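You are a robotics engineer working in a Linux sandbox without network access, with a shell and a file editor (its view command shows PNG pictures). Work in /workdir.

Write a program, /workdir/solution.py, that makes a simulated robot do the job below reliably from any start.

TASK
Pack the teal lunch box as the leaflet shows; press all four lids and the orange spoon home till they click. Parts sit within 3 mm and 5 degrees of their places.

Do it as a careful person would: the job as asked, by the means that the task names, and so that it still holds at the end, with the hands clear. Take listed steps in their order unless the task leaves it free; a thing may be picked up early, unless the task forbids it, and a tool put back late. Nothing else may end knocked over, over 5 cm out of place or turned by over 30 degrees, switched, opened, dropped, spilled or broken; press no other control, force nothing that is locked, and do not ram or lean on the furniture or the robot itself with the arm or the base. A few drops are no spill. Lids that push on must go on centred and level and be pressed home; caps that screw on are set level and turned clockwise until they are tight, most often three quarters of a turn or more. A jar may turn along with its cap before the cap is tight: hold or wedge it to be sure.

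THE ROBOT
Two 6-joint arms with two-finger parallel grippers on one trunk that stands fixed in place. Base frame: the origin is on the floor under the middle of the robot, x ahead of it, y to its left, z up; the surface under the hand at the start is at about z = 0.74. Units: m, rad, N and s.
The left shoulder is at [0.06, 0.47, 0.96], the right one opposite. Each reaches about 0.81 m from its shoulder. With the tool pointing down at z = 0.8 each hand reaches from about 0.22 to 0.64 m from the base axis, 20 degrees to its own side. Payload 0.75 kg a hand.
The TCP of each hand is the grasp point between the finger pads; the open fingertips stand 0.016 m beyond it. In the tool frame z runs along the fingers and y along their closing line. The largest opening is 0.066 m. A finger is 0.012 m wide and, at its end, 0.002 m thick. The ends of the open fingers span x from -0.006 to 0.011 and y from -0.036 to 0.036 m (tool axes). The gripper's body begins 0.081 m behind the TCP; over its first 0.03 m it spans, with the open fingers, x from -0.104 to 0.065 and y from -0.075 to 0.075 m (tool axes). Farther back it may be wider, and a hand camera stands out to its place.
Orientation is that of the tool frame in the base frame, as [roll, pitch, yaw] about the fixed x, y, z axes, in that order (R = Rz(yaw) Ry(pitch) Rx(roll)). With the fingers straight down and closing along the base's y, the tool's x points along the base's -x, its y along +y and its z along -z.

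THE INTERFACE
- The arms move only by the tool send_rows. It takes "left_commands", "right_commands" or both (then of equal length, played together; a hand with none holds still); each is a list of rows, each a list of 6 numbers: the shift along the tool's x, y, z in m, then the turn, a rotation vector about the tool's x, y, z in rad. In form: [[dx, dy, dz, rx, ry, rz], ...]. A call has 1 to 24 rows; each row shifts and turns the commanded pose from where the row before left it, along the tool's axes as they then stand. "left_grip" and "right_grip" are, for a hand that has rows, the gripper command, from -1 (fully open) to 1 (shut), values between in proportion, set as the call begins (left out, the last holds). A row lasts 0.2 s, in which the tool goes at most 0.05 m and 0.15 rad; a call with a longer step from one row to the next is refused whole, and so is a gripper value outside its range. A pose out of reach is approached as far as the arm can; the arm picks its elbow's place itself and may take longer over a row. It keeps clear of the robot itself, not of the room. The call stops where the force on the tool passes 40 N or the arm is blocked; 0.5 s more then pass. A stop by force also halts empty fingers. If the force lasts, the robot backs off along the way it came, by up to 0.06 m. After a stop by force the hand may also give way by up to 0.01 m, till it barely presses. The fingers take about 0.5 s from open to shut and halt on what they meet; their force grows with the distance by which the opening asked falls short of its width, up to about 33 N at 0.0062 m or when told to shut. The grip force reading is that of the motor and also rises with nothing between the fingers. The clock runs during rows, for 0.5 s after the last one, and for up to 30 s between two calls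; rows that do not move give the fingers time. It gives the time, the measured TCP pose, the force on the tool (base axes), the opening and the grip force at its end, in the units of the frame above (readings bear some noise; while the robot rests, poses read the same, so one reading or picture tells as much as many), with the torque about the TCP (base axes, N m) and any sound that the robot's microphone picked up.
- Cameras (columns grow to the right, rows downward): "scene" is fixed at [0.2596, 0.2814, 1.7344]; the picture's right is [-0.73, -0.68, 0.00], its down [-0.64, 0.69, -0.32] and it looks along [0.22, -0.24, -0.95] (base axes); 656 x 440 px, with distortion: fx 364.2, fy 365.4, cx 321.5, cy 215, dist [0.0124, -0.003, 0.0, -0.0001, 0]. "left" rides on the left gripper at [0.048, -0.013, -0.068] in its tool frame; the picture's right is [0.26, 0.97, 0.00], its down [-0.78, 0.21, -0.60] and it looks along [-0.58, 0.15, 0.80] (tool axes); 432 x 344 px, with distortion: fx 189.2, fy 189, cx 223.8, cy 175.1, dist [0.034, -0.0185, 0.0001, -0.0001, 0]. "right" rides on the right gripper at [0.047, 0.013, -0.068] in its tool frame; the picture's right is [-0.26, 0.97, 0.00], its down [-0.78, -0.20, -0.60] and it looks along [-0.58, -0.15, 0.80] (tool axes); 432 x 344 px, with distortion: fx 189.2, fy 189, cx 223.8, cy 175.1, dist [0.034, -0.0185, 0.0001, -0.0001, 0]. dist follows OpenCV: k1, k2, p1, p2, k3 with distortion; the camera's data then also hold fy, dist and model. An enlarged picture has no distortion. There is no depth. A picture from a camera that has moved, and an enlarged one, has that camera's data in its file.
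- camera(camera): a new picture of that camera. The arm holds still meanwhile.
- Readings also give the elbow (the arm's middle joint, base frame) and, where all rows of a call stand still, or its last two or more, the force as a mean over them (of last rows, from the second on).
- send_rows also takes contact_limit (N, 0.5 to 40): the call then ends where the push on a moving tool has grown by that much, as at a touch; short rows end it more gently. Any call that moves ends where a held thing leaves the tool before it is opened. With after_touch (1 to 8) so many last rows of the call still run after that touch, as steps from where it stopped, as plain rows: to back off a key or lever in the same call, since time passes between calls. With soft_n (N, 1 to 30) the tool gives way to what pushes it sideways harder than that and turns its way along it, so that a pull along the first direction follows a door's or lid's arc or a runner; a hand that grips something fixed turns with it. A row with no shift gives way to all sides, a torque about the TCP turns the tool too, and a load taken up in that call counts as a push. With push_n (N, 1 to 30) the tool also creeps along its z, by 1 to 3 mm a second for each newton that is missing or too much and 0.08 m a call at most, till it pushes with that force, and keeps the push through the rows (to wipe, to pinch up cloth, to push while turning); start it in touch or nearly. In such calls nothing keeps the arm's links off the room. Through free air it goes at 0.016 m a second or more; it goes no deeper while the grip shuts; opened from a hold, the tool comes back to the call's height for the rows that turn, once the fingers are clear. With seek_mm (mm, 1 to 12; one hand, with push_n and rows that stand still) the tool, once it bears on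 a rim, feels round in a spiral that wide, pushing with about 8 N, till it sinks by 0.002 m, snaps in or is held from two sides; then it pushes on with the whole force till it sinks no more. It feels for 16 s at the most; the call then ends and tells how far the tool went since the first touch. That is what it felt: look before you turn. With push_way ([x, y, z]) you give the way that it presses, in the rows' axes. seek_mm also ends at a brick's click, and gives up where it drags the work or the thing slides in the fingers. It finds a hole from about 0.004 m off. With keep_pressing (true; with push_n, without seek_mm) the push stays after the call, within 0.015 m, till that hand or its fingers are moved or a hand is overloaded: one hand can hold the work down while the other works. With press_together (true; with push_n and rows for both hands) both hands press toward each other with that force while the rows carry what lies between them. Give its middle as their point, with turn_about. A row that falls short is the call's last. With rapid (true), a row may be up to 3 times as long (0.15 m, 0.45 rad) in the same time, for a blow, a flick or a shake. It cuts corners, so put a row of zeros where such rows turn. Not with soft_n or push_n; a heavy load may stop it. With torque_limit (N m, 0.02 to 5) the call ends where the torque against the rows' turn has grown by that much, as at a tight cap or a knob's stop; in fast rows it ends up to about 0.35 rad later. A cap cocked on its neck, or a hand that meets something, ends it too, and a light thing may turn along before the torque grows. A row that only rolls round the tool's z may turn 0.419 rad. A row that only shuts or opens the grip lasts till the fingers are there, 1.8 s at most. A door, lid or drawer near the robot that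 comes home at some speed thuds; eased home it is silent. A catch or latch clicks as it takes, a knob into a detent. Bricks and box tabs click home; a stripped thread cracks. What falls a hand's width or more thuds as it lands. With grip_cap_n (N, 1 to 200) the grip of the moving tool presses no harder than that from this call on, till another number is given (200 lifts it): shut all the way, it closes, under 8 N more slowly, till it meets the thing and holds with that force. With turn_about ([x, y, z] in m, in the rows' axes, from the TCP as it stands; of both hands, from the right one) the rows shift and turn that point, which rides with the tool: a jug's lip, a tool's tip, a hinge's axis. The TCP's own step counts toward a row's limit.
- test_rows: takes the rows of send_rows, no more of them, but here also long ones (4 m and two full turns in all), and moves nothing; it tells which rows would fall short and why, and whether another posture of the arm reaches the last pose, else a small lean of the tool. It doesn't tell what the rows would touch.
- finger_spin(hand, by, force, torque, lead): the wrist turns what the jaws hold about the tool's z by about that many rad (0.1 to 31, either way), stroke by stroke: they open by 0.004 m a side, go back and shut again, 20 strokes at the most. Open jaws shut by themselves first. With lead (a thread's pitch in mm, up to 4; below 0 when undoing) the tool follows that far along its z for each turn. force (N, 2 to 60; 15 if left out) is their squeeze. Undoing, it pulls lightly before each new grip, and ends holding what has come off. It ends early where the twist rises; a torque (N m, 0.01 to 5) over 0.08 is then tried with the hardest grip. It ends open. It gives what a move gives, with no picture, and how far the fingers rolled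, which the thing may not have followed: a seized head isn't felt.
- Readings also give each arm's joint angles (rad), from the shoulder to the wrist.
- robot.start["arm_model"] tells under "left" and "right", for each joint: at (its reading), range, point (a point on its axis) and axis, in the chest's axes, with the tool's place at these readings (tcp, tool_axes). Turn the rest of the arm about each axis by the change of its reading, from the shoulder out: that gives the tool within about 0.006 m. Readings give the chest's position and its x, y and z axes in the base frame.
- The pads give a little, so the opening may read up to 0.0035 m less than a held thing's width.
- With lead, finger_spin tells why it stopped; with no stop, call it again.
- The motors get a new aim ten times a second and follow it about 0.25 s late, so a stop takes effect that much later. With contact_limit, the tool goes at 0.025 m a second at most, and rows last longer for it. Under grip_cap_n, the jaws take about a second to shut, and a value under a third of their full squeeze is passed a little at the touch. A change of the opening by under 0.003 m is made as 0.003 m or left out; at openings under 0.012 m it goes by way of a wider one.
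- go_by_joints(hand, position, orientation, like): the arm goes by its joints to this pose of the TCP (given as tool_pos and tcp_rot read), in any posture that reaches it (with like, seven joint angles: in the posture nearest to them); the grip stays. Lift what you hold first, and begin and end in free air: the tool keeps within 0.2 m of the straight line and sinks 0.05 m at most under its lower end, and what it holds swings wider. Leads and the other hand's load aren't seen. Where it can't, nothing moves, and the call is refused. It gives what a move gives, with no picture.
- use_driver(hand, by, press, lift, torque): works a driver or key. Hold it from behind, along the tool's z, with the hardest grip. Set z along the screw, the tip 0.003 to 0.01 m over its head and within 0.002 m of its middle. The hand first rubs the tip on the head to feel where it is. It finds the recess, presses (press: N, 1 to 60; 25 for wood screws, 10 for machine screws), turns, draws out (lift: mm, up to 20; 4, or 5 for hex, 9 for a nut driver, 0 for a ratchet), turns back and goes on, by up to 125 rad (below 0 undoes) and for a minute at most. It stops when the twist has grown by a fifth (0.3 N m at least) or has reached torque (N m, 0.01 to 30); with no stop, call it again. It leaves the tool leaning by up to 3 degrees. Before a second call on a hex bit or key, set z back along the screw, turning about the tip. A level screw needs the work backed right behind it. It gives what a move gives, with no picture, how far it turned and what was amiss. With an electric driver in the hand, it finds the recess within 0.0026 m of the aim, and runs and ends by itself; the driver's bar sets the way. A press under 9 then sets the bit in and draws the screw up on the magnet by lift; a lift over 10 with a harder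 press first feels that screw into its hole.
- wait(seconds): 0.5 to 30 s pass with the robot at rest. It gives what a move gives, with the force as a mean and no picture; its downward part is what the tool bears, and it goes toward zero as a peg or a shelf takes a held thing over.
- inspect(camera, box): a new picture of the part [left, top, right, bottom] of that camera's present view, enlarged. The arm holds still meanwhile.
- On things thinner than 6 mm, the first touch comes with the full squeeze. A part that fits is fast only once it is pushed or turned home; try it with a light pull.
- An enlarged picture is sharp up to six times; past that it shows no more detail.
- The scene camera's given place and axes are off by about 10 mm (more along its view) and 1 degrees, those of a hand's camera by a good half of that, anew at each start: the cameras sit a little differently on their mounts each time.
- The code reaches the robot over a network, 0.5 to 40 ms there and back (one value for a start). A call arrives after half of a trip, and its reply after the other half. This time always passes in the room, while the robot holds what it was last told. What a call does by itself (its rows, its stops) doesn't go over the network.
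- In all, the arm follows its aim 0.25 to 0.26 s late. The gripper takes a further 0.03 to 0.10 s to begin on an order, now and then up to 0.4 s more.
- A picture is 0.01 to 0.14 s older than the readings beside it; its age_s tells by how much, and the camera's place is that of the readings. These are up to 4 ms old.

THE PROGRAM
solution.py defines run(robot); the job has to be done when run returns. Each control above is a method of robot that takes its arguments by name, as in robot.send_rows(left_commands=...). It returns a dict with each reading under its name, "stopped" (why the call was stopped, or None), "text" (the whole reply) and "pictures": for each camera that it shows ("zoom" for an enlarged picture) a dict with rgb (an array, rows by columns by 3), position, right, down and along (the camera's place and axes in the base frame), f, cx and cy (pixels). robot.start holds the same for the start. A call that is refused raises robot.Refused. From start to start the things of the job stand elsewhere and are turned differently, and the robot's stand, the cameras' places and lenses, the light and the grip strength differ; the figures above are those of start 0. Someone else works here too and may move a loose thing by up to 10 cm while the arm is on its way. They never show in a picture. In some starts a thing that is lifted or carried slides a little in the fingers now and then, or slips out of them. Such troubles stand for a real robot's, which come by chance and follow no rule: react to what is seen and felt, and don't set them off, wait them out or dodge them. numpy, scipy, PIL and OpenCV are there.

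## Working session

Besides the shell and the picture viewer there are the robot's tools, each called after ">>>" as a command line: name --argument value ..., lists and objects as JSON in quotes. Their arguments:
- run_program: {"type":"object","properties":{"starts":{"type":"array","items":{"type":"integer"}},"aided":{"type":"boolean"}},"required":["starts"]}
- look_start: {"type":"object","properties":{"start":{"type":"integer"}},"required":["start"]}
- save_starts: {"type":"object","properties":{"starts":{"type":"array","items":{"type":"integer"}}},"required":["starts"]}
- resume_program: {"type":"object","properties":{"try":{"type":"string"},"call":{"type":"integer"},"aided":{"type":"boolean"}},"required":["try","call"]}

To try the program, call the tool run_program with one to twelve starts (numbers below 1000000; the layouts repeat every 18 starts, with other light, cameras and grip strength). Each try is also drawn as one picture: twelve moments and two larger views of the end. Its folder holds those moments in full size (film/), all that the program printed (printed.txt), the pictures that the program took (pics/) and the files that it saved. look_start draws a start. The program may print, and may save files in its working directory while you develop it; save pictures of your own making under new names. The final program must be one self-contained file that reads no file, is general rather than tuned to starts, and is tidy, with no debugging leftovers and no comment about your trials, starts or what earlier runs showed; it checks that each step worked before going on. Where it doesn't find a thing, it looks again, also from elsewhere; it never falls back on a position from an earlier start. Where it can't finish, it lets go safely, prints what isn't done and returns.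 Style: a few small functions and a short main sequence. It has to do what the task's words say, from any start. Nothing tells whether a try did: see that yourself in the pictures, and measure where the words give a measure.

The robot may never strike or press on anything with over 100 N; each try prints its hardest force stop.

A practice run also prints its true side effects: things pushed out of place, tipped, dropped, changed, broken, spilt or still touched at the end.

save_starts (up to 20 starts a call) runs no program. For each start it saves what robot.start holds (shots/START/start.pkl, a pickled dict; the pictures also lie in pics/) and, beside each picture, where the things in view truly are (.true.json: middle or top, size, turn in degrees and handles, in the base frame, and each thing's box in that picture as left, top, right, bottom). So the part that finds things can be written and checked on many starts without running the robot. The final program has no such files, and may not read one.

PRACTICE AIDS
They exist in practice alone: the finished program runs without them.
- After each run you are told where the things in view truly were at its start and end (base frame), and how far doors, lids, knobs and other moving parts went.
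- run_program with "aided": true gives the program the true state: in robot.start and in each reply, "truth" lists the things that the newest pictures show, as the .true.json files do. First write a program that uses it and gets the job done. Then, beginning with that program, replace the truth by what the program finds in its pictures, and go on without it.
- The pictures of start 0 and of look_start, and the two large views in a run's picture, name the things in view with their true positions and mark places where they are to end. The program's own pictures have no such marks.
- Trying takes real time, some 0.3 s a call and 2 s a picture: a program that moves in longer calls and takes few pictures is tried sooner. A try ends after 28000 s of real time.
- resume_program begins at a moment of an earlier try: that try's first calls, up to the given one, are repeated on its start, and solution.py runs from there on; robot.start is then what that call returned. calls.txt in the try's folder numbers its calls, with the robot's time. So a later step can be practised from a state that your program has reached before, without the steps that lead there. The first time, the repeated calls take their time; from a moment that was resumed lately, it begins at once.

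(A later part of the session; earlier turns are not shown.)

```bash
cd /workdir; cat src/30_vision.py
```

```text
# ---------------------------------------------------------------- fitting shapes to pictures

HUES = {  # each colour's range, as a stretch in the plane of warmth and greenness
    "green": (0.2 + 0.55j, 0.95 + 0.68j), "red": (0.85 - 0.28j, 2.1 - 0.4j), "yellow": (1.35 + 0.45j, 2.6 + 0.95j),
    "orange": (1.35 + 0.14j, 2.6 + 0.3j), "wood": (0.6 + 0.08j, 1.1 + 0.15j), "foil": (0.02j, 0.3 + 0.05j),
}
FOIL_GRAIN = 2 * MM  # how ragged the edge of crumpled foil looks
DETAIL = "any"  # the colour of faint edges, which are looked for only once the rest fits

Outline = namedtuple("Outline", "body piece points normals grain")


def likeness(rgb, colour):
    """A measure that is higher by one or more on a thing of this colour than beside it."""
    red, green, blue = np.moveaxis(np.log(rgb + 8), -1, 0)
    if colour == "bright":
        return 8 * green
    if colour == "dark":
        return -3 * np.maximum(red, np.maximum(green, blue))
    if colour == "teal":
        return 4.5 * np.minimum(green - red, 0.6)
    if colour == "blue":
        return 5 * np.minimum(blue - green, 0.4)
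    if colour == "cream":
        return 2.5 * red + 5 * np.minimum(red - blue, 0.45)
    start, end = HUES[colour]
    hue = red - blue + 1j * (green - (red + blue) / 2) - start
    return -2 * np.log(np.abs(hue - (hue / (end - start)).real.clip(0, 1) * (end - start)) + 0.15)


class Picture:
    """An undistorted picture and the frame of the camera that took it."""

    def __init__(self, data, camera):
        self.rgb = cv2.GaussianBlur(data["rgb"].astype(np.float32), (0, 0), 0.7)
        self.f, self.centre, self.camera = data["f"], np.array([data["cx"], data["cy"]]), camera
        self.size = np.array(self.rgb.shape[1::-1])
        self.maps = {}

    def project(self, points):
        local = apply(inv(self.camera.pose), points)
        depth = np.maximum(local[..., 2], 5 * MM)
        return local[..., :2] / depth[..., None] * self.f + self.centre, depth

    def contains(self, pixels):
        return ((pixels > 3) & (pixels < self.size - 4)).all(-1)

    def likeness(self, colour, x, y):
        if colour not in self.maps:
            self.maps[colour] = likeness(self.rgb, colour).astype(np.float32).ravel()
        column, row = (np.clip(value + 0.5, 0, size - 1).astype(np.int32) for value, size in zip((x, y), self.size))
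        return self.maps[colour].take(row * self.size[0] + column)


def outline(picture, body, piece, spacing):
    """Points along a piece's outline, in the body's frame, with their outward normals in the picture."""
    place = body.pose
    points = piece.cut(apply(inv(picture.camera.pose) @ place, piece.points)[:, 2] - 25 * MM)
    if len(points) < 3:
        return Outline(body, piece, points[:0], points[:0, :2], 1)
    pixels, depth = picture.project(apply(place, points))
    first = piece.corners(pixels)
    second = np.roll(first, -1)
    steps = pixels[second] - pixels[first]
    lengths = norm(steps, axis=1).clip(1e-9, 3000)
    ends = np.cumsum(lengths)
    along = np.arange(spacing / 2, ends[-1], spacing)
    side = np.searchsorted(ends, along)
    a, b, share = first[side], second[side], 1 - (ends[side] - along) / lengths[side]
    share = (share * depth[a] / (share * depth[a] + (1 - share) * depth[b]))[:, None]
    normals = steps[side][:, ::-1] * (1, -1) / norm(steps[side], axis=1)[:, None]
    grain = max(1, FOIL_GRAIN * picture.f / depth.mean()) if piece.colour == "foil" else 1
    samples = (1 - share) * points[a] + share * points[b]
    keep = samples[:, 2] > piece.floor
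    if piece.colour == "bright":  # a top is brighter than its wall, where that is in sight
        rays = samples - apply(inv(place), picture.camera.pose[:3, 3])
        keep = np.cross(points[b] - points[a], rays)[:, 2] < -0.1 * norm(points[b] - points[a], axis=1) * norm(rays, axis=1)
    return Outline(body, piece, samples[keep], normals[keep], grain)


def trace(picture, bodies, scene, fine=False, spacing=5, crop=True):
    """The outlines of bodies, as far as the scene leaves them in sight."""
    lines = [outline(picture, body, piece, spacing) for body in bodies for piece in body.pieces
             if piece.colour and (fine or piece.colour != DETAIL)]
    world = np.vstack([np.zeros((0, 3))] + [apply(line.body.pose, line.points) for line in lines])
    seen = picture.contains(picture.project(world)[0]) | (not crop)
    for body in scene:
        back = inv(body.pose)
        eye, local = apply(back, picture.camera.pose[:3, 3]), apply(back, world)
        for piece in body.pieces:
            if piece.planes is not None:
                seen[seen] = ~piece.hides(eye, local[seen])
    keeps = np.split(seen, np.cumsum([len(line.points) for line in lines]))
    return [line._replace(points=line.points[keep], normals=line.normals[keep]) for line, keep in zip(lines, keeps) if keep.any()]


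def contrast(picture, lines, shifts, margin, count):
    """For each shift of the lines, the share of about count of their points that lie within margin of a fitting edge."""
    back = inv(picture.camera.pose)
    every = max(1, sum(len(line.points) for line in lines) // count)
    total, used, first = np.zeros(len(shifts)), 0, 0
    for line in lines:
        points, normals = line.points[first::every], line.normals[first::every].astype(np.float32)
        first = (first - len(line.points)) % every
        local = apply(back @ line.body.pose, points).astype(np.float32)
        x, y, z = (a[:, None] + b for a, b in zip((shifts @ back[:3, :3].T).astype(np.float32).T, local.T))
        scale = np.float32(picture.f) / np.maximum(z, 0.02)
        x, y = x * scale + np.float32(picture.centre[0]), y * scale + np.float32(picture.centre[1])
        dx, dy = normals.T * np.float32(margin * line.grain)
        inside, outside = (picture.likeness(line.piece.colour, x + k * dx, y + k * dy) for k in (-1, 1))
        total, used = total + np.clip(inside - outside, -0.3, 1).sum(1), used + len(points)
    return total / max(used, 1)


def best_shifts(sights, shifts, margin):
    """The shifts that lay lines best on pictures, with their scores, best first. A sight is a picture, lines and a sign."""
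    def score(width, count):
        sizes = [np.sqrt(sum(len(line.points) for line in lines)) for _, lines, _ in sights]
        return sum(size * contrast(picture, lines, sign * shifts, width, count + 2 * len(lines))
                   for size, (picture, lines, sign) in zip(sizes, sights)) / max(sum(sizes), 1)
    shifts = shifts[np.argsort(-score(margin, 12))[:60 + len(shifts) // 30]]
    scores = (score(margin, 130) + 0.3 * score(margin / 2, 130)) / 1.3
    order = np.argsort(-scores)
    return shifts[order], scores[order]


def find_edges(picture, line, reach):
    """For each point of a line, the likeliest edge within reach pixels across it, and how clear that is (0 to 1)."""
    pixels, normals = picture.project(apply(line.body.pose, line.points))[0], line.normals * line.grain
    steps = np.arange(-reach - 3, reach + 3.1, 0.5)
    ray = pixels[:, None] + steps[:, None] * normals[:, None]
    profile = sum(cv2.remap(picture.rgb, (ray + aside * normals[:, None, ::-1] * (1, -1)).astype(np.float32), None,
                            cv2.INTER_LINEAR, borderMode=cv2.BORDER_REPLICATE) for aside in (-1.5, 0, 1.5)) / 3
    slope = norm(profile[:, 8:-4] - profile[:, 4:-8], axis=2) / (profile[:, 6:-6].max(2) + 40)
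    fall = np.ones_like(slope)
    if line.piece.colour != DETAIL:
        like = likeness(profile, line.piece.colour)
        fall = np.clip(like[:, 2:-10] - like[:, 10:-2], 0, 1)
        if line.piece.colour == "foil":
            slope = np.maximum(like[:, 4:-8] - like[:, 8:-4], 0) / 6
    clarity = np.minimum(slope / 0.1, 1) * np.clip(2 * fall - 0.3, 0, 1)
    peak = np.pad((slope[:, 1:-1] >= slope[:, :-2]) & (slope[:, 1:-1] > slope[:, 2:]), ((0, 0), (1, 1)))
    score = peak * fall * np.sqrt(slope) * np.exp(-0.5 * (steps[6:-6] / reach) ** 2)
    row, best = np.arange(len(pixels)), score.argmax(1).clip(1, None)
    low, top, high = (slope[row, best + k] for k in (-1, 0, 1))
    shift = steps[6 + best] + 0.25 * np.clip((high - low) / np.maximum(2 * top - low - high, 1e-6), -1, 1)
    return pixels + normals * shift[:, None], clarity[row, best] * peak[row, best] * (clarity[row, best] > 0.3)


def misses(picture, line, edges):
    """How many pixels a line's points lie outside their edges, and how that changes as they shift and turn about the origin."""
    world, normals = apply(line.body.pose, line.points), line.normals / line.grain
    pixels, depth = picture.project(world)
    slope = np.c_[normals * picture.f, -((pixels - picture.centre) * normals).sum(1)] / depth[:, None]
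    slope = slope @ picture.camera.pose[:3, :3].T
    return ((pixels - edges) * normals).sum(1), np.c_[slope, np.cross(world, slope)]


def lever(frame):
    """The shift and turn about the origin that a small step of a frame amounts to."""
    axes = frame.parent.pose[:3, :3] if frame.parent else np.eye(3)
    return np.block([[axes, np.cross(frame.pose[:3, 3], axes, axis=0)], [np.zeros((3, 3)), axes]])


@dataclass
class Match:
    """How an outline agrees with pictures: the hits among the count of its main points, and a merit that includes details."""
    hits: int = 0
    count: int = 0
    merit: float = 0

    def __add__(self, other):
        return Match(self.hits + other.hits, self.count + other.count, self.merit + other.merit)

    @property
    def share(self):
        return self.hits / (self.count + 4)


class Guess:
    """Frames that may be moved, each with how far off its present pose may be."""

    def __init__(self, spreads):
        self.frames, self.poses = list(spreads), [frame.local for frame in spreads]
        self.stiffness = np.maximum(np.concatenate(list(spreads.values())), 1e-7) ** -2

    def offsets(self):
        return np.concatenate([offset(first, frame.local) for first, frame in zip(self.poses, self.frames)])

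    def undo(self, frames=None):
        for frame, first in zip(self.frames, self.poses):
            if frames is None or frame in frames:
                frame.local = first


def fit(pictures, bodies, scene, guess, reaches=(6, 4, 2, 2)):
    """Moves the frames of a guess till the bodies fit the pictures, and tells how well each body then matches."""
    frames = guess.frames
    for reach in reaches:
        sights = [(picture, line, *find_edges(picture, line, reach))
                  for picture in pictures for line in trace(picture, bodies, scene, fine=reach < 4)]
        for scale in (0.6 * reach, 0.3 * reach):
            hessian, gradient = np.diag(guess.stiffness), guess.stiffness * guess.offsets()
            levers = [lever(frame) for frame in frames]
            for picture, line, edges, clarity in sights:
                miss, slope = misses(picture, line, edges)
                weighted = slope.T * clarity / (1 + (miss / scale) ** 2) ** 2 / max(1, scale) ** 2
                seen, seeing = line.body.chain(), picture.camera.chain()
                effect = np.hstack([((frame in seen) - (frame in seeing)) * matrix for frame, matrix in zip(frames, levers)])
                hessian += effect.T @ (weighted @ slope) @ effect
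                gradient += effect.T @ (weighted @ miss)
            for frame, step in zip(frames, np.linalg.solve(hessian, -gradient).reshape(-1, 6)):
                frame.local = moved(frame.local, step)
    matches = {body: Match() for body in bodies}
    for picture, line, edges, clarity in sights:
        good, main = (np.abs(misses(picture, line, edges)[0]) < 1.3) & (clarity > 0), line.piece.colour != DETAIL
        matches[line.body] += Match(main * good.sum(), main * len(good), good.sum() - 0.5 * (~good).sum())
    return matches
```

```bash
cd /workdir; cat src/40_arm.py
```

```text
# ---------------------------------------------------------------- arms and hands

FAST, GENTLE, SLOW = 0.2, 0.06, 0.025  # m/s
TIP = np.array([3.8, 0, 16]) * MM  # the point between the fingertips
WIDE_OPEN = 65.9 * MM
WRIST_BAND = 0.009  # the wrist moves in jerks of about this size


class Arm:
    """Kinematics of one arm, and moves that allow for the sag and the friction of its joints. Poses are as read."""

    STIFFNESS = np.array([43, 230, 180, 12, 60, 10])

    def __init__(self, robot, side):
        self.robot, self.side, self.sign = robot, side, 1 if side == "right" else -1
        model = robot.start["arm_model"][side]
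        shoulder, elbow, wrist = np.array(model["point"])[[1, 3, 5]]
        self.shoulder = shoulder + robot.start["chest position"]
        self.upper, self.fore, self.length = norm(elbow - shoulder), norm(wrist - elbow), norm(model["tcp"] - wrist)
        self.bend = np.arctan2(norm((elbow - shoulder)[:2]), (elbow - shoulder)[2]) - model["at"][1]
        self.limits = np.delete(model["range"], 2, axis=0).T
        self.lead = np.array([[-5, -23, -5, -5, -13, -5], [5, 4, 19, 5, -2, 5]]) * 1e-3  # of a falling and a rising joint's aim
        self.clicks = 0
        self.note(robot.start)
        self.command = self.read

    def note(self, reply):
        """Takes the joint angles from both kinds of reading."""
        joints = np.delete(reply[self.side + "_joint angles"], 2)
        tool = pose(reply[self.side + "_tool_pos"], Rotation.from_euler("xyz", reply[self.side + "_tcp_rot"]).as_matrix())
        weights = np.repeat([3, 0.6], 3)
        slopes = self.jacobian(joints) * weights[:, None]
        self.q = joints + np.linalg.solve(slopes.T @ slopes + np.eye(6), slopes.T @ (weights * offset(self.forward(joints), tool)))
        self.read, self.width = self.forward(self.q), reply[self.side + "_grip_width"]

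    def forward(self, q):
        base = about_z(self.sign * q[0])
        upper, fore = base @ about_y(q[1] + self.bend), base @ about_y(q[1] + q[2])
        tool = fore @ about_z(self.sign * q[3]) @ about_y(q[4]) @ about_z(self.sign * q[5])
        return pose(self.shoulder + self.upper * upper[:, 2] + self.fore * fore[:, 2] + self.length * tool[:, 2], tool)

    def jacobian(self, q, spot=(0, 0, 0)):
        """How a spot on the tool shifts and turns with each joint."""
        here, *near = (self.forward(q + step) @ pose(spot) for step in 1e-5 * np.eye(7, 6, -1))
        return np.array([offset(here, there) for there in near]).T / 1e-5

    def solve(self, tool):
        """Joint angles for a tool pose, with the arm stretched toward it if it is too far."""
        to_wrist = tool[:3, 3] - self.length * tool[:3, 2] - self.shoulder
        heading, distance = np.arctan2(to_wrist[1], to_wrist[0]), norm(to_wrist)
        slope = np.arctan2(norm(to_wrist[:2]), to_wrist[2])
        upper, fore = (np.arccos(min((a * a + distance ** 2 - b * b) / (2 * a * distance), 1))
                       for a, b in ((self.upper, self.fore), (self.fore, self.upper)))
        m = (about_z(heading) @ about_y(slope + fore)).T @ tool[:3, :3]
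        return np.array([self.sign * heading, slope - upper - self.bend, upper + fore + self.bend,
                         self.sign * np.arctan2(m[1, 2], m[0, 2]), np.arccos(min(m[2, 2], 1)),
                         self.sign * np.arctan2(m[2, 1], -m[2, 0])])

    def slack(self, q):
        """How far the joints stay from their ends, from a stretched arm and from a straight wrist."""
        return min((q - self.limits[0]).min(), (self.limits[1] - q).min(), (q[2] - self.bend - 0.12) / 2, q[4] - 0.15)

    def nearest(self, tool):
        """Joint angles for a tool pose that is drawn toward the shoulder as far as it is out of reach."""
        inward = (self.shoulder - tool[:3, 3]) * (1, 1, 0)
        for share in np.arange(0, 0.3, 0.002):
            q = self.solve(pose(share * inward) @ tool)
            if q[1] < self.limits[1, 1] - 0.015 and q[2] > self.bend + 0.14:
                break
        return q

    def way(self, start, goal, speed):
        """Joint angles, row by row, for a straight way on which the tool turns about the vertical as its wrist allows."""
        shift, change = goal[:3, 3] - start[:3, 3], goal[:3, :3] @ start[:3, :3].T
        short = yaw_of(change)
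        tilt, ways = Rotation.from_matrix(about_z(-short) @ change).as_rotvec(), []
        for spin in (short, short - np.copysign(2 * np.pi, short))[:1 + (abs(short) > 0.05)]:
            count = int(max(norm(shift), 0.3 * (abs(spin) + norm(tilt))) / (0.2 * speed)) + 1
            steps = np.r_[0.5, np.ones(count - 1), 0.5] if speed > SLOW else np.ones(count)
            ways.append([self.nearest(pose(start[:3, 3] + s * shift, about_z(s * spin) @ turn(s * tilt) @ start[:3, :3]))
                         for s in np.cumsum(steps) / count])
        return min(ways, key=lambda way: np.abs(np.diff([self.solve(start)] + way, axis=0)).sum())

    def send(self, aims, **options):
        """Commands these joint angles, row by row."""
        rows = []
        for aim in aims:
            step = offset(self.command, self.forward(np.clip(aim, self.limits[0] + 0.004, self.limits[1] - 0.004)))
            parts = int(max(norm(step[:3]) / 0.049, norm(step[3:]) / 0.148)) + 1
            for _ in range(parts):
                rows.append((step.reshape(2, 3) @ self.command[:3, :3] / parts).ravel().tolist())
                self.command = moved(self.command, step / parts)
        for first in range(0, len(rows), 24):
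            reply = self.robot.send_rows(**{self.side + "_commands": rows[first:first + 24]}, **options)
            self.note(reply)
            self.clicks += "click" in reply["text"]
            if reply["stopped"]:
                self.command = self.read
                raise Trouble(f"the {self.side} arm was stopped: {reply['stopped']}")

    def aims(self, way):
        """Aims that lead each joint along a way by what it needs when it turns in that sense; and the last senses."""
        aims, last, sense = [self.solve(self.command)], self.q, np.zeros(6)
        for q in way:
            step = (q - last) * (np.abs(q - last) > 0.001)
            last, sense = last + step, np.where(step != 0, np.sign(step), sense)
            aims.append(np.where(sense != 0, q + np.where(sense > 0, self.lead[1], self.lead[0]), aims[-1]))
        return aims[1:], sense

    def steady(self, way, spot, wrist, band):
        """The way of a spot on the tool, with a wrist that keeps its angles while they are within band of the right ones."""
        slopes, steadied = self.jacobian(way[-1], spot)[:3], []
        for q in way:
            wrist = np.clip(wrist, q[3:] - band, q[3:] + band)
            steadied.append(np.r_[q[:3] + np.linalg.solve(slopes[:, :3], slopes[:, 3:] @ (q[3:] - wrist)), wrist])
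        return np.array(steadied)

    def swoop(self, top, goal, spot):
        """Comes down from top to goal with a still wrist, and learns the leads of the other joints from how it ends."""
        descent = [self.nearest(top)] + self.way(top, goal, SLOW)
        for _ in range(3):
            wrong = np.abs(descent[-1] - self.q)[3:] > WRIST_BAND
            if wrong.any() or norm(offset(self.read, top)[:2]) > 4 * MM:
                way = self.way(self.read, top, GENTLE)
                way.append(self.steady(descent[:1], spot, np.where(wrong, descent[-1][3:], self.q[3:]), np.inf)[0])
                self.follow(np.vstack([self.steady(way[:-1], spot, self.q[3:], 0.06), way[-1]]), learn=np.r_[0, 0, 0, wrong])
        ascent, descent = (self.steady(way, spot, self.q[3:], np.inf) for way in (self.way(self.read, top, GENTLE), descent))
        way = np.vstack([ascent, descent[[0, 0, 0]], descent])
        if abs(descent[-1, 0] - self.q[0]) < 0.0006:
            way[:, 0] = self.q[0]
        else:
            way[len(ascent):, 0] = descent[-1, 0]
            way[len(ascent):len(ascent) + 3, 0] -= (0.014, 0.014, 0.007)
        self.follow(way, learn=np.r_[1, 1, 1, 0, 0, 0])

    def follow(self, way, learn=0):
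        """Goes along a way. The joints to learn adapt their leads to how they end."""
        aims, sense = self.aims(way)
        self.send(aims + aims[-1:])
        self.lead += 0.7 * learn * np.clip(way[-1] - self.q, -0.012, 0.012) * np.array([sense < 0, sense > 0])

    def relax(self):
        """Takes all strain off the tool where it stands."""
        self.send([self.q + self.lead.mean(0)] * 2)

    def press(self, force, spot):
        """Presses down with a spot on the tool, harder and harder, till something clicks. Tells whether it did."""
        lag = -force * self.jacobian(self.q, spot)[2] / self.STIFFNESS
        start, clicks = self.q + self.lead.mean(0), self.clicks
        try:
            for shares in np.linspace(0, 1, 13)[1:].reshape(3, 4):
                if self.clicks == clicks:
                    self.send([start + share * lag for share in shares])
        except Trouble:
            pass  # the robot's own limit on force has ended the push
        self.relax()
        return self.clicks > clicks


class Hand(Arm):
    """An arm with its gripper and camera. Poses are those of the map: the bias is what the readings lack."""

    OPENINGS = (0, 4, 15.8, 33.1, 50, 65.9), (1, 0.9, 0.5, 0, -0.5, -1)

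    def __init__(self, robot, side):
        self.bias, self.doubt, self.tool = np.zeros(6), 1.0, Frame(np.eye(4))
        self.fingers, self.palm = [Body("finger", finger_shape(way)) for way in (1, -1)], Body("palm", palm_shape())
        self.parts = self.fingers + [self.palm]
        self.edges = [np.vstack([piece.edges(spacing) for piece in part.pieces])
                      for part, spacing in zip(self.parts, (4 * MM, 4 * MM, 12 * MM))]
        for part in self.parts:
            part.parent = self.tool
        super().__init__(robot, side)
        self.lens = robot.start["pictures"][side]
        axes = Rotation.from_matrix(np.transpose([self.lens[key] for key in ("right", "down", "along")])).as_matrix()
        self.camera = Frame(inv(self.read) @ pose(self.lens["position"], axes), self.tool)
        self.mount_known, self.load = False, None

    def note(self, reply):
        super().note(reply)
        step = offset(self.tool.local, moved(self.read, self.bias))
        self.doubt = min(1.0, self.doubt + norm(step[:3]) / 0.25 + norm(step[3:]) / 1.5)
        self.tool.local = moved(self.read, self.bias)
        for finger, way in zip(self.fingers, (1, -1)):
            finger.local = pose((0, way * self.width / 2, 0))

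    def spread(self):
        """How far off the tool's pose may be after the way since it was last seen."""
        return spread(8, 8, 8, 1.8, 1.8, 1.8) * (0.03 + self.doubt)

    def trust(self):
        """Takes the tool's fitted pose as true."""
        self.bias, self.doubt = offset(self.read, self.tool.local), 0.0

    def reading(self, tool):
        return moved(tool, -self.bias)

    def hull(self, width=None):
        """Points all over the gripper and its load, in the tool's axes."""
        half = (0, (self.width if width is None else width) / 2, 0)
        parts = [self.edges[0] + half, self.edges[1] - half, self.edges[2]]
        if self.load and width is None:
            parts += [apply(self.load.local, piece.edges(4 * MM)) for piece in self.load.pieces if piece.planes is not None]
        return np.vstack(parts)

    def strain(self, tools):
        """What it costs to take each of these tool poses: little, unless the arm is stretched or the wrist wound up."""
        out = (tools[..., :3, 3] - self.length * tools[..., :3, 2] - self.bias[:3] - self.shoulder)[..., :2]
        distance = norm(out, axis=-1)
        roll = (out * tools[..., :2, 0]).sum(-1) / distance / norm(tools[..., :2, 0], axis=-1)
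        return (np.maximum(distance - 0.535, 0) / 0.025) ** 2 + 0.3 * (1 + roll) + 40 * ((distance > 0.59) | (roll > 0.85))

    def route(self, goals, speed):
        stops = [self.read] + [self.reading(goal) for goal in goals]
        return [self.way(start, goal, speed) for start, goal in zip(stops, stops[1:])]

    def go(self, *goals, speed=GENTLE):
        self.follow(sum(self.route(goals, speed), []))

    def approach(self, top, goal, spot, play):
        """Comes down on goal the same slow way again and again, till a spot on the tool ends within play of its place."""
        for _ in range(4):
            self.swoop(self.reading(top), self.reading(goal), spot)
            if self.miss(goal, spot) < play:
                break

    def miss(self, goal, spot):
        """How far a spot on the tool lies from where it would with the tool at goal. Height counts for less."""
        return norm((apply(self.tool.pose, spot) - apply(goal, spot)) * (1, 1, 0.3))

    def lower(self, spot, *goals):
        """Brings a spot on the tool down through the goals in short stages. Tells whether nothing held it up."""
        stages = [stage for way in self.route(goals, SLOW) for stage in np.array_split(way, (len(way) + 2) // 3)]
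        way = self.steady(np.vstack(stages), spot, self.q[3:], 1.5 * WRIST_BAND)
        way[:, 0] = np.where(np.maximum.accumulate(np.abs(way[:, 0] - self.q[0])) < 0.002, self.q[0], way[:, 0])
        aims, _ = self.aims(way)
        for stage in stages:
            self.send([aims.pop(0) for _ in stage])
            if (self.read @ pose(spot))[2, 3] > (self.forward(stage[-1]) @ pose(spot))[2, 3] + 5 * MM:
                return False
        return True

    def grip(self, width, squeeze=200):
        order = float(np.interp(width / MM, *self.OPENINGS))
        self.send([self.solve(self.command)] * (3 if squeeze > 8 else 9), grip_cap_n=squeeze, **{self.side + "_grip": order})

    def picture(self, points=None):
        """A picture of the whole view, or of the part of it that shows these points."""
        whole = Picture(self.lens, self.camera)
        size, middle = whole.size, whole.size / 2
        if points is not None:
            pixels = np.clip(whole.project(points)[0], 0, size)
            size = size * np.clip(((np.ptp(pixels, axis=0) + 10 + 24 * self.doubt) / size).max(), 0.25, 1)
            middle = np.clip((pixels.min(0) + pixels.max(0)) / 2, size / 2, whole.size - size / 2)
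        box = np.round(np.r_[middle - size / 2, middle + size / 2]).astype(int).tolist()
        return Picture(self.robot.inspect(camera=self.side, box=box)["pictures"]["zoom"], self.camera)

    def view(self, spot, distance, elevation, aside=0):
        """The tool pose from which the camera sees spot clear of the fingers, drawn toward the shoulder if need be."""
        x, y, _ = spot - self.shoulder
        eye = spot - distance * about_z(np.arctan2(y, x) + aside * DEG) @ about_y(elevation * DEG)[:, 0]
        for _ in range(30):
            x, y, z = spot - eye
            rotation = about_z(np.arctan2(y, x)) @ about_y(np.pi / 2 + np.arctan2(-z, np.hypot(x, y)) + 17 * DEG)
            tool = pose(eye - rotation @ self.camera.local[:3, 3], rotation)
            if self.slack(self.solve(self.reading(tool))) > 0.15:
                break
            eye = eye + 0.04 * (self.shoulder + (0.2, 0, 0.15) - eye)
        return tool

    def find_mount(self, picture):
        """Finds from the empty fingers how the camera sits on the gripper."""
        guess, lines = Guess({self.camera: spread(5, 5, 5, 0.4, 0.4, 0.4)}), trace(picture, self.fingers, self.parts, spacing=2)
        shifts, _ = best_shifts([(picture, lines, 1)], grid([15 * MM] * 3, 1.2 * MM), 3)
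        self.camera.local = pose(-shifts[0] @ self.tool.pose[:3, :3]) @ self.camera.local
        self.mount_known = min(match.share for match in fit([picture], self.fingers, self.parts, guess).values()) > 0.55
        if not self.mount_known:
            guess.undo()
```

```bash
cd /workdir; cat src/50_bench.py
```

```text
# ---------------------------------------------------------------- the map

PACKED, STANDING, ASTRAY = spread(1, 1, 0, 0, 0, 0.5), spread(2.5, 2.5, 0, 0, 0, 1), spread(8, 8, 0, 0, 0, 5)
HELD = spread(2, 1, 2, 2, 3, 2)


class Relief:
    """How high the bodies, each widened by margin, stand around a spot."""

    CELL, SIZE = 0.5 * MM, 1500

    def __init__(self, bodies, middle, margin):
        self.corner, self.heights = middle[:2] - self.CELL * self.SIZE / 2, np.full((self.SIZE, self.SIZE), TABLE, np.float32)
        slices = []
        for points in (apply(body.pose, piece.points) for body in bodies for piece in body.pieces if piece.planes is not None):
            slices += [points[points[:, 2] > level - 0.6 * MM] for level in np.unique(points[:, 2].round(3))]
        for points in sorted(slices, key=lambda points: points[:, 2].min()):
            hull = cv2.convexHull(self.cells(points))
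            cv2.fillConvexPoly(self.heights, hull, float(points[:, 2].min()))
            cv2.polylines(self.heights, [hull], True, float(points[:, 2].min()), max(1, round(2 * margin / self.CELL)))

    def cells(self, points):
        return np.round((points[..., :2] - self.corner) / self.CELL).astype(np.int32)

    def at(self, points):
        cells = self.cells(points).clip(0, self.SIZE - 1)
        return self.heights[cells[..., 1], cells[..., 0]]

    def depth(self, poses, points):
        """For each pose, how far it would have to rise for all its points to be free."""
        world = apply_each(poses, points)
        return (self.at(world) - world[..., 2]).max(-1)


class Bench:
    """The two hands, and the map of the things that they have found."""

    def __init__(self, robot):
        self.hands = self.left, self.right = Hand(robot, "left"), Hand(robot, "right")
        self.box = Body("teal lunch box", box_shape(), ends=2)
        self.kit = [self.box]

    def add(self, *details, **more):
        self.kit.append(Body(*details, **more))
        return self.kit[-1]

    def other(self, hand):
        return self.left if hand is self.right else self.right

    def things(self):
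        return [thing for thing in self.kit if all(frame.found for frame in thing.chain())]

    def family(self, thing):
        """A thing and all that it carries."""
        return [other for other in self.kit if thing in other.chain()]

    def standing(self, but=None):
        """The things that no hand holds, without one of them and what it carries."""
        return [thing for thing in self.things() if not {but, self.left.tool, self.right.tool} & set(thing.chain())]

    def scene(self):
        return self.things() + self.left.parts + self.right.parts

    def align(self, hand, pictures):
        """Shifts a tool's pose to where its own picture and the other hand's picture of its load roughly fit the map."""
        own, other = pictures[hand], pictures.get(self.other(hand))
        sights = [(own, trace(own, self.standing(), self.scene()), -1)]
        if other and hand.load:
            sights.append((other, trace(other, [hand.load], self.scene()), 1))
        depths = [own.project(apply(line.body.pose, line.points))[1] for _, lines, _ in sights for line in lines]
        if depths:
            depth, (shift, tilt) = np.median(np.concatenate(depths)), 2.2 * hand.spread()[[0, 3]]
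            across, step = np.hypot(shift, tilt * depth), 3 * depth / own.f
            shifts = grid((across, across, shift), (step, step, 0.02 * depth)) @ hand.camera.pose[:3, :3].T
            hand.tool.local = pose(best_shifts(sights, shifts, 3)[0][0]) @ hand.tool.local

    def nudge(self, thing, picture):
        """Shifts a standing thing by up to a finger's width, to where it roughly fits a picture."""
        lines = trace(picture, self.family(thing), self.scene())
        if lines:
            step = max(1.5 * picture.project(thing.pose[:3, 3])[1] / picture.f, 0.8 * MM)
            shifts, scores = best_shifts([(picture, lines, 1)], grid((12 * MM, 12 * MM, 0), step), 2.5)
            shift = shifts[(scores - 4 * norm(shifts, axis=1)).argmax()]
            thing.local = inv(thing.pose @ inv(thing.local)) @ pose(shift) @ thing.pose

    def adjust(self, pictures, focus=None, loose=()):
        """Fits the map and the hands to pictures, given by hand. The loose things come with the doubt in their poses."""
        things, hands = self.things(), sorted(pictures, key=lambda hand: hand.load is not None)
        loose = {**{hand.load: HELD for hand in self.hands if hand.load}, **({focus: ASTRAY} if focus else {}), **dict(loose)}
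        guess = Guess({**{thing: PACKED if thing.parent else STANDING for thing in things}, **loose,
                       **{hand.tool: hand.spread() for hand in hands}})
        for hand in hands:
            self.align(hand, pictures)
            if focus and hand is hands[0]:
                self.nudge(focus, pictures[hand])
        matches = fit(pictures.values(), things, self.scene(), guess)
        whole = sum(matches.values(), Match())
        if whole.hits < 20 + 0.3 * whole.count:
            guess.undo()
            return {thing: Match() for thing in things}
        guess.undo([thing for thing, match in matches.items() if match.share < (0.35 if thing in loose else 0.6 + 3 / (match.count + 1))])
        for hand in hands:
            hand.trust()
        return matches

    def vacant(self, thing, spots):
        """Those of the spots where nothing else stands, at the height of what is there."""
        spots = np.c_[spots[:, :2], Relief(self.standing(but=thing), spots.mean(0), 5 * MM).at(spots)]
        return spots[spots[:, 2] < TABLE + 6 * MM]

    def candidates(self, thing, picture, middle, reach):
        """The few poses, upright and within reach of middle, in which a thing's outline lies best on a picture."""
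        step = max(2.5 * MM, 2.2 * picture.project(middle)[1] / picture.f)
        spots = self.vacant(thing, middle[:2] + grid((reach, reach), step))
        spots, family = spots[picture.contains(picture.project(spots)[0])], self.family(thing)
        trials, chosen, before = [], [], thing.local
        for yaw in np.arange(0, thing.period / thing.ends, 1.5 * step / thing.radius) if len(spots) else ():
            thing.local = flat(*middle, yaw)
            lines = trace(picture, [body for body in family if body is thing or body.radius > 0.1], family, spacing=3, crop=False)
            shifts, scores = best_shifts([(picture, lines, 1)], spots - middle, 2.5)
            trials += [(score, flat(*(middle + shift), yaw)) for shift, score in zip(shifts[:60], scores)]
        thing.local = before
        for score, place in sorted(trials, key=lambda trial: -trial[0])[:400]:
            if score > 0.2 and len(chosen) < 4 and all(norm((place - other)[:3, 3]) > 12 * MM for other in chosen):
                chosen.append(place)
        return [place @ at(yaw=180 * end) for place in chosen for end in range(thing.ends)]

    def choose(self, thing, pictures, places, doubt=ASTRAY):
        """Puts a thing into the map at that one of the places where it fits pictures best. Tells whether any did."""
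        results, family, before = [], self.family(thing), (thing.local, thing.found)
        frames, thing.found = [thing] + [hand.tool for hand in pictures], True
        for thing.local in places:
            guess = Guess({thing: doubt, **{hand.tool: hand.spread() for hand in pictures}})
            match = sum(fit(pictures.values(), family, self.scene(), guess).values(), Match())
            if match.share > 0.55:
                results.append((match.merit, [frame.local for frame in frames]))
            guess.undo()
        if not results:
            thing.local, thing.found = before
            return False
        for frame, local in zip(frames, max(results, key=lambda result: result[0])[1]):
            frame.local = local
        self.adjust(pictures, loose={thing: doubt})
        return True
```

```bash
cd /workdir; cat src/60_plan.py
```

```text
# ---------------------------------------------------------------- choosing grips, and a stand for the box

UNFIT = 40  # a plan that costs this much can't be carried out


class Grips:
    """Ways to hold a thing: tool poses in its frame, and their costs. Each spot is x, y, z, yaw and a cost."""

    def __init__(self, width, spots, leans=(0, 12, 24, 35), rolls=((0, 0),)):
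        tools, costs = [], []
        for (x, y, z, yaw, cost), lean, (roll, extra) in product(spots, leans, rolls):
            rotation = about_z(yaw * DEG) @ about_x(roll * DEG) @ about_y(np.pi - lean * DEG)
            tools.append(pose(np.array([x, y, z + 4.8 * np.sin(lean * DEG)]) * MM - rotation @ TIP, rotation))
            costs.append(cost + extra + (lean / 28) ** 2)
        self.width, self.tools, self.costs = width * MM, np.array(tools), np.array(costs)
        self.wide, self.loose = min(max(width + 11, 20) * MM, WIDE_OPEN), max(width + 3, 13) * MM

    def around(self, thing, place):
        """The tool poses on a thing at this place, by grip and by the thing's symmetries."""
        return place @ thing.symmetries @ self.tools[:, None]


@dataclass(eq=False)
class Job:
    """One part to pack. Its seat is a pose on its host; the gates are poses on the way in, from the seat."""
    thing: Body
    hand: Hand
    host: Body
    seat: np.ndarray
    grips: Grips
    gates: tuple
    play: float = 1.2 * MM  # how closely the first gate has to be met
    drop: float = 1 * MM  # from how high above its seat it may be let go
    squeeze: float = 200
    clicks: bool = False

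    @property
    def place(self):
        return self.host.pose @ self.seat


def crowding(bodies, tools, hull, drop):
    """What it costs that the gripper comes close to bodies, and how far above these tool poses it has to stay."""
    middle = tools[..., :3, 3].reshape(-1, 3).mean(0)
    rise, near = (Relief(bodies, middle, margin).depth(tools, hull).clip(0) for margin in (0.7 * MM, 3.5 * MM))
    return 2 * (rise / drop) ** 2 + UNFIT * (rise > drop) + np.minimum((near - rise) / (8 * MM), 2), rise


def pick_costs(bench, job):
    tools = job.grips.around(job.thing, job.thing.pose)
    cost, _ = crowding(bench.standing(but=job.thing), tools, job.hand.hull(job.grips.wide), 1.5 * MM)
    return tools, cost + job.hand.strain(tools) + job.grips.costs[:, None]


def place_costs(bench, job, tools):
    cost, rise = crowding(bench.standing(but=job.thing), tools, job.hand.hull(job.grips.loose), job.drop)
    return cost, rise


def choose_grip(bench, job):
    """The grip that serves best both to take a thing and to put it in, with the thing's frame turned to suit."""
    _, taking = pick_costs(bench, job)
    tools = job.grips.around(job.thing, job.place)
    totals = taking + (place_costs(bench, job, tools)[0] + job.hand.strain(tools)).min(1, keepdims=True)
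    grip, symmetry = np.unravel_index(totals.argmin(), totals.shape)
    if totals.min() >= UNFIT:
        raise Trouble("no grip reaches both the thing and its place")
    job.thing.local = job.thing.local @ job.thing.symmetries[symmetry]
    return job.grips.tools[grip]


def choose_seat(bench, job):
    """Which way round a held thing goes in best, and how far above its seat the fingers have to let go."""
    tools = job.place @ job.thing.symmetries @ inv(job.thing.local)
    cost, rise = place_costs(bench, job, tools)
    best = (cost + job.hand.strain(tools)).argmin()
    return job.thing.symmetries[best], min(rise[best], job.drop)


def rehearse(bench, jobs):
    """Packs the box in thought. Gives for each job its tool poses in the box's frame, and their costs apart from the reach."""
    before, options = [(job.thing.local, job.thing.parent) for job in jobs], []
    for job in jobs:
        tools = job.grips.around(job.thing, job.place)
        costs = pick_costs(bench, job)[1].min(1, keepdims=True) + place_costs(bench, job, tools)[0]
        options.append((inv(bench.box.pose) @ tools[costs < UNFIT], costs[costs < UNFIT]))
        job.thing.local, job.thing.parent = job.seat, job.host
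    for job, (local, parent) in zip(jobs, before):
        job.thing.local, job.thing.parent = local, parent
    return options


def free_stands(bench):
    """The poses to which the box can be slid in a straight way, its present one first."""
    box, relief = bench.box, Relief(bench.standing(but=bench.box), bench.box.pose[:3, 3], 7 * MM)
    steps = grid((0.22, 0.09, 90 * DEG), (0.012, 0.008, 6 * DEG))
    steps, rim = steps[steps[:, 0] < 0.03], Piece(block((-113, 113), (-78, 78), (2, 3))).edges(20 * MM)
    for share in (1, 0.8, 0.6, 0.4, 0.2):
        stands = np.tile(box.pose, (len(steps), 1, 1))
        stands[:, :2, 3] += share * steps[:, :2]
        stands[:, :3, :3] = Rotation.from_euler("z", share * steps[:, 2:]).as_matrix() @ box.pose[:3, :3]
        steps = steps[relief.depth(stands, rim * (0.93 + 0.07 * share, 0.93 + 0.07 * share, 1)) < 0]
    return np.array([moved(box.pose, np.array([x, y, 0, 0, 0, yaw])) for x, y, yaw in [(0, 0, 0), *steps]])


def choose_stand(bench, jobs):
    """A better stand for the box, with the hand and the grip to slide it there; None if it stands well enough."""
    box, stands = bench.box, free_stands(bench)
    totals = np.zeros(len(stands))
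    for job, (tools, costs) in zip(jobs, rehearse(bench, jobs)):
        best = np.min([np.full(len(stands), UNFIT)] + [cost + job.hand.strain(stands @ tool) for tool, cost in zip(tools, costs)], 0)
        totals += best if job is jobs[0] else 0.5 * np.minimum(best, 15)
    tools, slides = box.pose @ WALL_GRIPS.tools, []
    costs = WALL_GRIPS.costs + crowding(bench.standing(but=box) + bench.family(box)[1:], tools, bench.left.hull(0.016), 2 * MM)[0]
    for hand in bench.hands:
        ways = costs + hand.strain(tools) + hand.strain(stands[:, None] @ WALL_GRIPS.tools)
        effort = 3 + ways.min(1) + np.abs([yaw_of(stand @ inv(box.pose)) for stand in stands])
        best = (totals + effort).argmin()
        slides.append((totals[best] + effort[best], effort[best], hand, WALL_GRIPS.tools[ways[best].argmin()], stands[best]))
    total, effort, *slide = min(slides, key=lambda entry: entry[0])
    return slide if total < totals[0] and effort < UNFIT else None


WALL_GRIPS = Grips(3, [(x, y, 48, yaw, 0) for x in (-75, -35, 75) for y in (-77.5, 77.5) for yaw in (0, 180)]
                   + [(x, y, 48, yaw, 0) for x in (-112.5, 112.5) for y in (-40, 48) for yaw in (90, 270)])
```

```bash
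cd /workdir; cat src/70_work.py src/80_jobs.py
```

```text
# ---------------------------------------------------------------- moving and looking

VIEWS = ((0.55, 65, 0), (0.42, 72, 25), (0.42, 55, -25), (0.45, 85, 0))  # distance, elevation and bearing


def above(bench, hand, tool, margin, gap):
    """That tool pose over the given one in which hand and load stay gap above all that is within margin of them."""
    depth = Relief(bench.standing(), tool[:3, 3], margin).depth(tool, hand.hull())
    return raised(tool, max(depth + gap, 0))


def travel(bench, hand, goal):
    """Goes to goal over the top of all things."""
    ceiling = max([TABLE + 0.06] + [apply(thing.pose, thing.points)[:, 2].max() for thing in bench.standing() if thing.radius < 0.3])
    hull = hand.hull()
    start, end = (raised(tool, max(ceiling + 0.025 - apply(tool, hull)[:, 2].min(), 0)) for tool in (hand.tool.pose, goal))
    hand.go(start, end, goal, speed=FAST)


def watch(bench, hand):
    """Takes a hand aside, to where its camera has the box in view."""
    goal = hand.view(bench.box.pose[:3, 3] + (0, 0, 0.05), 0.43, 38)
    if norm(offset(hand.tool.pose, goal)[:3]) > 0.035:
        travel(bench, hand, goal)


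def snap(bench, hands, *things):
    """Pictures by these hands; one that is far from the things takes a close-up of them."""
    points = np.vstack([apply(thing.pose, thing.points) for thing in things])
    return {hand: hand.picture(points if norm(points.mean(0) - hand.tool.pose[:3, 3]) > 0.2 else None) for hand in hands}


def seek(bench, hand, things, middle, reach, holders=()):
    """Looks for things around middle from one viewpoint after another. Holders gives likely places, by a thing's name."""
    if bench.box.found:
        watch(bench, bench.other(hand))
    for view in VIEWS:
        if all(thing.found for thing in things):
            break
        travel(bench, hand, hand.view(middle, *view))
        if not hand.mount_known:
            hand.find_mount(hand.picture())
        pictures = {hand: hand.picture(middle + grid((reach, reach, 0), reach))}
        bench.adjust(pictures)
        for thing in things:
            likely = [place for place in dict(holders).get(thing.name, ()) if len(bench.vacant(thing, place[None, :3, 3]))]
            if not thing.found and not bench.choose(thing, pictures, likely):
                bench.choose(thing, pictures, bench.candidates(thing, pictures[hand], middle, reach))
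    return all(thing.found for thing in things)


def find_again(bench, thing):
    """Looks for a thing that is not where the map has it: nearby first, then farther around."""
    thing.attach(None)
    thing.found, middle = False, thing.pose[:3, 3] * (1, 1, 0) + (0, 0, TABLE)
    hand = min(bench.hands, key=lambda hand: norm(hand.shoulder - middle) + (hand.load is not None))
    hand.grip(WIDE_OPEN)
    if not any(seek(bench, hand, [thing], middle, reach) for reach in (0.14, 0.3)):
        raise Trouble(f"the {thing.name} is not to be found")


# ---------------------------------------------------------------- handling things

def take(bench, hand, thing, grip, grips, squeeze=200):
    """Grips a thing, after two looks from close by."""
    watch(bench, bench.other(hand))
    hand.grip(WIDE_OPEN)
    travel(bench, hand, above(bench, hand, thing.pose @ grip, 25 * MM, 25 * MM))
    for _ in range(2):
        pictures = snap(bench, [hand], thing)
        matches = bench.adjust(pictures, thing)
        if matches[thing].share < 0.4:
            hand.go(raised(hand.tool.pose, 0.03))
            find_again(bench, thing)
            raise Trouble(f"the {thing.name} had been moved")
        gate = above(bench, hand, thing.pose @ grip, 7 * MM, 6 * MM)
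        if hand.miss(gate, TIP) > 1.2 * MM:
            hand.approach(raised(gate, 12 * MM), gate, TIP, 1.2 * MM)
    hand.grip(grips.wide)
    if not hand.lower(TIP, thing.pose @ grip):
        raise Trouble(f"the fingers met something on their way down to the {thing.name}")
    hand.grip(0, squeeze)
    if not -5 * MM < hand.width - grips.width < 4 * MM:
        raise Trouble(f"the fingers did not close on the {thing.name} as they should")


def let_go(bench, hand, grips):
    """Opens the fingers a little, and draws them straight up till they are clear."""
    hand.relax()
    hand.grip(grips.loose)
    hand.load = None
    hand.go(above(bench, hand, hand.tool.pose, 10 * MM, 20 * MM))


def stand_box(bench, jobs):
    """Slides the box by its wall to where both hands reach their places in it, unless it stands there."""
    box, slide = bench.box, choose_stand(bench, jobs)
    if slide:
        hand, grip, stand = slide
        take(bench, hand, box, grip, WALL_GRIPS)
        box.attach(hand.tool)
        try:
            hand.go(stand @ inv(box.local))
        finally:
            box.local, box.parent = flat(*box.pose[:2, 3], TABLE, yaw_of(box.pose)), None
        let_go(bench, hand, WALL_GRIPS)
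        find_again(bench, box)


def fetch(bench, job):
    """Takes a thing and lifts it clear."""
    hand, thing = job.hand, job.thing
    grip = choose_grip(bench, job)
    take(bench, hand, thing, grip, job.grips, job.squeeze)
    thing.attach(hand.tool)
    thing.local[1, 3] = inv(grip)[1, 3]
    hand.load = thing
    hand.go(raised(hand.tool.pose, 25 * MM), speed=SLOW)


def check_load(bench, job):
    """Sees how the held thing and its host lie to each other."""
    thing, host = job.thing, job.host
    pictures = snap(bench, bench.hands, bench.box, thing)
    matches = bench.adjust(pictures, bench.box)
    return matches


def deliver(bench, job):
    """Brings the held thing to its first gate, lowers it through the others on to its seat, and lets go."""
    hand, thing = job.hand, job.thing
    way_round, rise = choose_seat(bench, job)

    def tool(step):
        return job.place @ step @ way_round @ inv(thing.local)

    travel(bench, hand, above(bench, hand, tool(job.gates[0]), 25 * MM, 25 * MM))
    check_load(bench, job)
    for gate in (raised(job.gates[0], (above(bench, hand, tool(job.gates[0]), 6 * MM, 6 * MM) - tool(job.gates[0]))[2, 3]), job.gates[0]):
        for _ in range(3):
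            top = above(bench, hand, raised(tool(gate), 12 * MM), 12 * MM, 8 * MM)
            hand.approach(top, tool(gate), thing.local[:3, 3], job.play)
            check_load(bench, job)
            if gate is not job.gates[0] or hand.miss(tool(gate), thing.local[:3, 3]) < 1.4 * job.play:
                break
    seated = hand.lower(thing.local[:3, 3], *(tool(gate) for gate in job.gates[1:]), tool(pose((0, 0, rise - 1.5 * MM))))
    check_load(bench, job)
    if job.clicks:
        hand.press(30, thing.local[:3, 3])
    let_go(bench, hand, job.grips)
    thing.local, thing.parent = job.seat @ way_round, job.host
    hand.grip(WIDE_OPEN)
    bench.adjust(snap(bench, bench.hands, bench.box), bench.box, {thing: spread(3, 3, 3, 3, 3, 3)})


# ---------------------------------------------------------------- the leaflet

def list_jobs(bench):
    """The parts in the leaflet's order, with their places in the box. Its y leads to the side with the three rings."""
    box, left, right = bench.box, bench.left, bench.right
    rolls = ((0, 0), (5, 1), (-5, 1), (10, 5), (-10, 5))

    def along(z, *spots):
        return [(x, 0, z, yaw, cost) for x, cost in spots for yaw in (0, 180)]

    def divider(name, shape, seat, spots, gates, **symmetry):
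        grips = Grips(3, along(30, *spots), (0, 12, 24, 35, 43), rolls)
        return Job(bench.add(name, shape, **symmetry), right, box, seat, grips, gates, play=0.7 * MM, drop=15 * MM)

    jobs = [divider("long divider", divider_shape(221, (3, 9, 35, 41)), at(0, 12.5, 4.3), ((-20, 0), (-55, 0.8), (65, 1)),
                    (at(2, 0, 60, tilt=1.5), at(2, 0, 53.5, tilt=1.5), at(-1, 0, 53.5, tilt=1.5), at(0, 0, 44, tilt=1.5), at(z=36)), ends=2)]
    jobs += [divider("short divider", divider_shape(86), at(x, -32.5, 4.3, 90), ((0, 0), (16, 0.5), (-16, 0.5), (30, 1.5), (-30, 1.5)),
                     (at(2, 0, 56), at(2, 0, 50), at(-1, 0, 50), at(z=40)), period=180) for x in (6, 38)]
    pots = {colour: bench.add(f"{colour} {filling} pot", pot_shape(colour), 15)
            for colour, filling in (("green", "guacamole"), ("red", "salsa"), ("yellow", "queso"))}
    jobs += [Job(pot, left, box, at(x, 45, 4.3), Grips(48.5, [(0, 0, 25, 0, 0)]), (at(z=12),), drop=4 * MM)
             for pot, x in zip(pots.values(), (-70, 0, 70))]
    jobs += [Job(bench.add(f"{colour} pot lid", pot_lid_shape(colour), 15), left, pot, at(z=32), Grips(57, [(0, 0, 2.5, 0, 0)]),
                 (at(z=11),), play=0.8 * MM, clicks=True) for colour, pot in pots.items()]
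    roll = Grips(36, [(x, 0, 15, 0, abs(x) / 30) for x in (-15, 0, 15)], rolls=[(a, abs(a) / 20) for a in range(-24, 25, 8)])
    jobs += [Job(bench.add("foil burrito", burrito_shape(), 180), left, box, at(-53, y, 4.3), roll, (at(z=56),), drop=18 * MM, squeeze=5)
             for y in (-54.5, -11)]
    jobs += [Job(bench.add("blue ice pack", ice_shape(), 180), left, box, at(22, -33, 4.3, 90), Grips(20, [(0, 0, 37, 0, 0)]),
                 (at(z=50),), drop=10 * MM),
             Job(bench.add("mandarin", mandarin_shape(), 15), left, box, at(75, -33, 4.3), Grips(50, [(0, 0, 14, 0, 0)]),
                 (at(z=56),), drop=10 * MM, squeeze=6)]
    lid = bench.add("lunch box lid", box_lid_shape(), ends=2)
    return jobs + [Job(lid, right, box, at(z=52), Grips(15, along(12, (0, 0), (15, 1), (-15, 1)), rolls=rolls[:3]),
                       (at(z=9),), play=0.6 * MM, clicks=True),
                   Job(bench.add("orange spoon", spoon_shape()), right, lid, at(20.5, -50, 9),
                       Grips(12, along(1.5, (-20, 0), (-10, 0.5), (-30, 0.5)), rolls=rolls[:3]), (at(z=13),), play=0.7 * MM, clicks=True)]


def survey(bench, jobs):
    """Finds the box, the board and the tray, and the parts on these."""
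    for hand, name, width, colour in ((bench.left, "board", 228, "wood"), (bench.right, "tray", 268, "dark")):
        tray, parts = bench.add(name, tray_shape(width, colour), 180), [job.thing for job in jobs if job.hand is hand]
        if not any(seek(bench, hand, [tray, bench.box], np.array([0.47, -hand.sign * y, TABLE]), 0.3) for y in (0.15, 0.35, 0)):
            raise Trouble(f"the box or the {name} is not to be found")
        tray.local = max((tray.local @ turned for turned in tray.symmetries), key=lambda place: place[0, 1])
        surroundings = bench.add("surroundings", surroundings_shape(width, -hand.sign))
        surroundings.parent, surroundings.found = tray, True
        holders = {"long divider": [tray.pose @ at(0, 85, 4, yaw) for yaw in (0, 180)],
                   "short divider": [tray.pose @ at(x, 142, 4) for x in (60, -60)]}
        if not any(seek(bench, hand, parts, tray.pose[:3, 3], reach, holders) for reach in (0.18, 0.3)):
            raise Trouble("not found: " + ", ".join(part.name for part in parts if not part.found))
```

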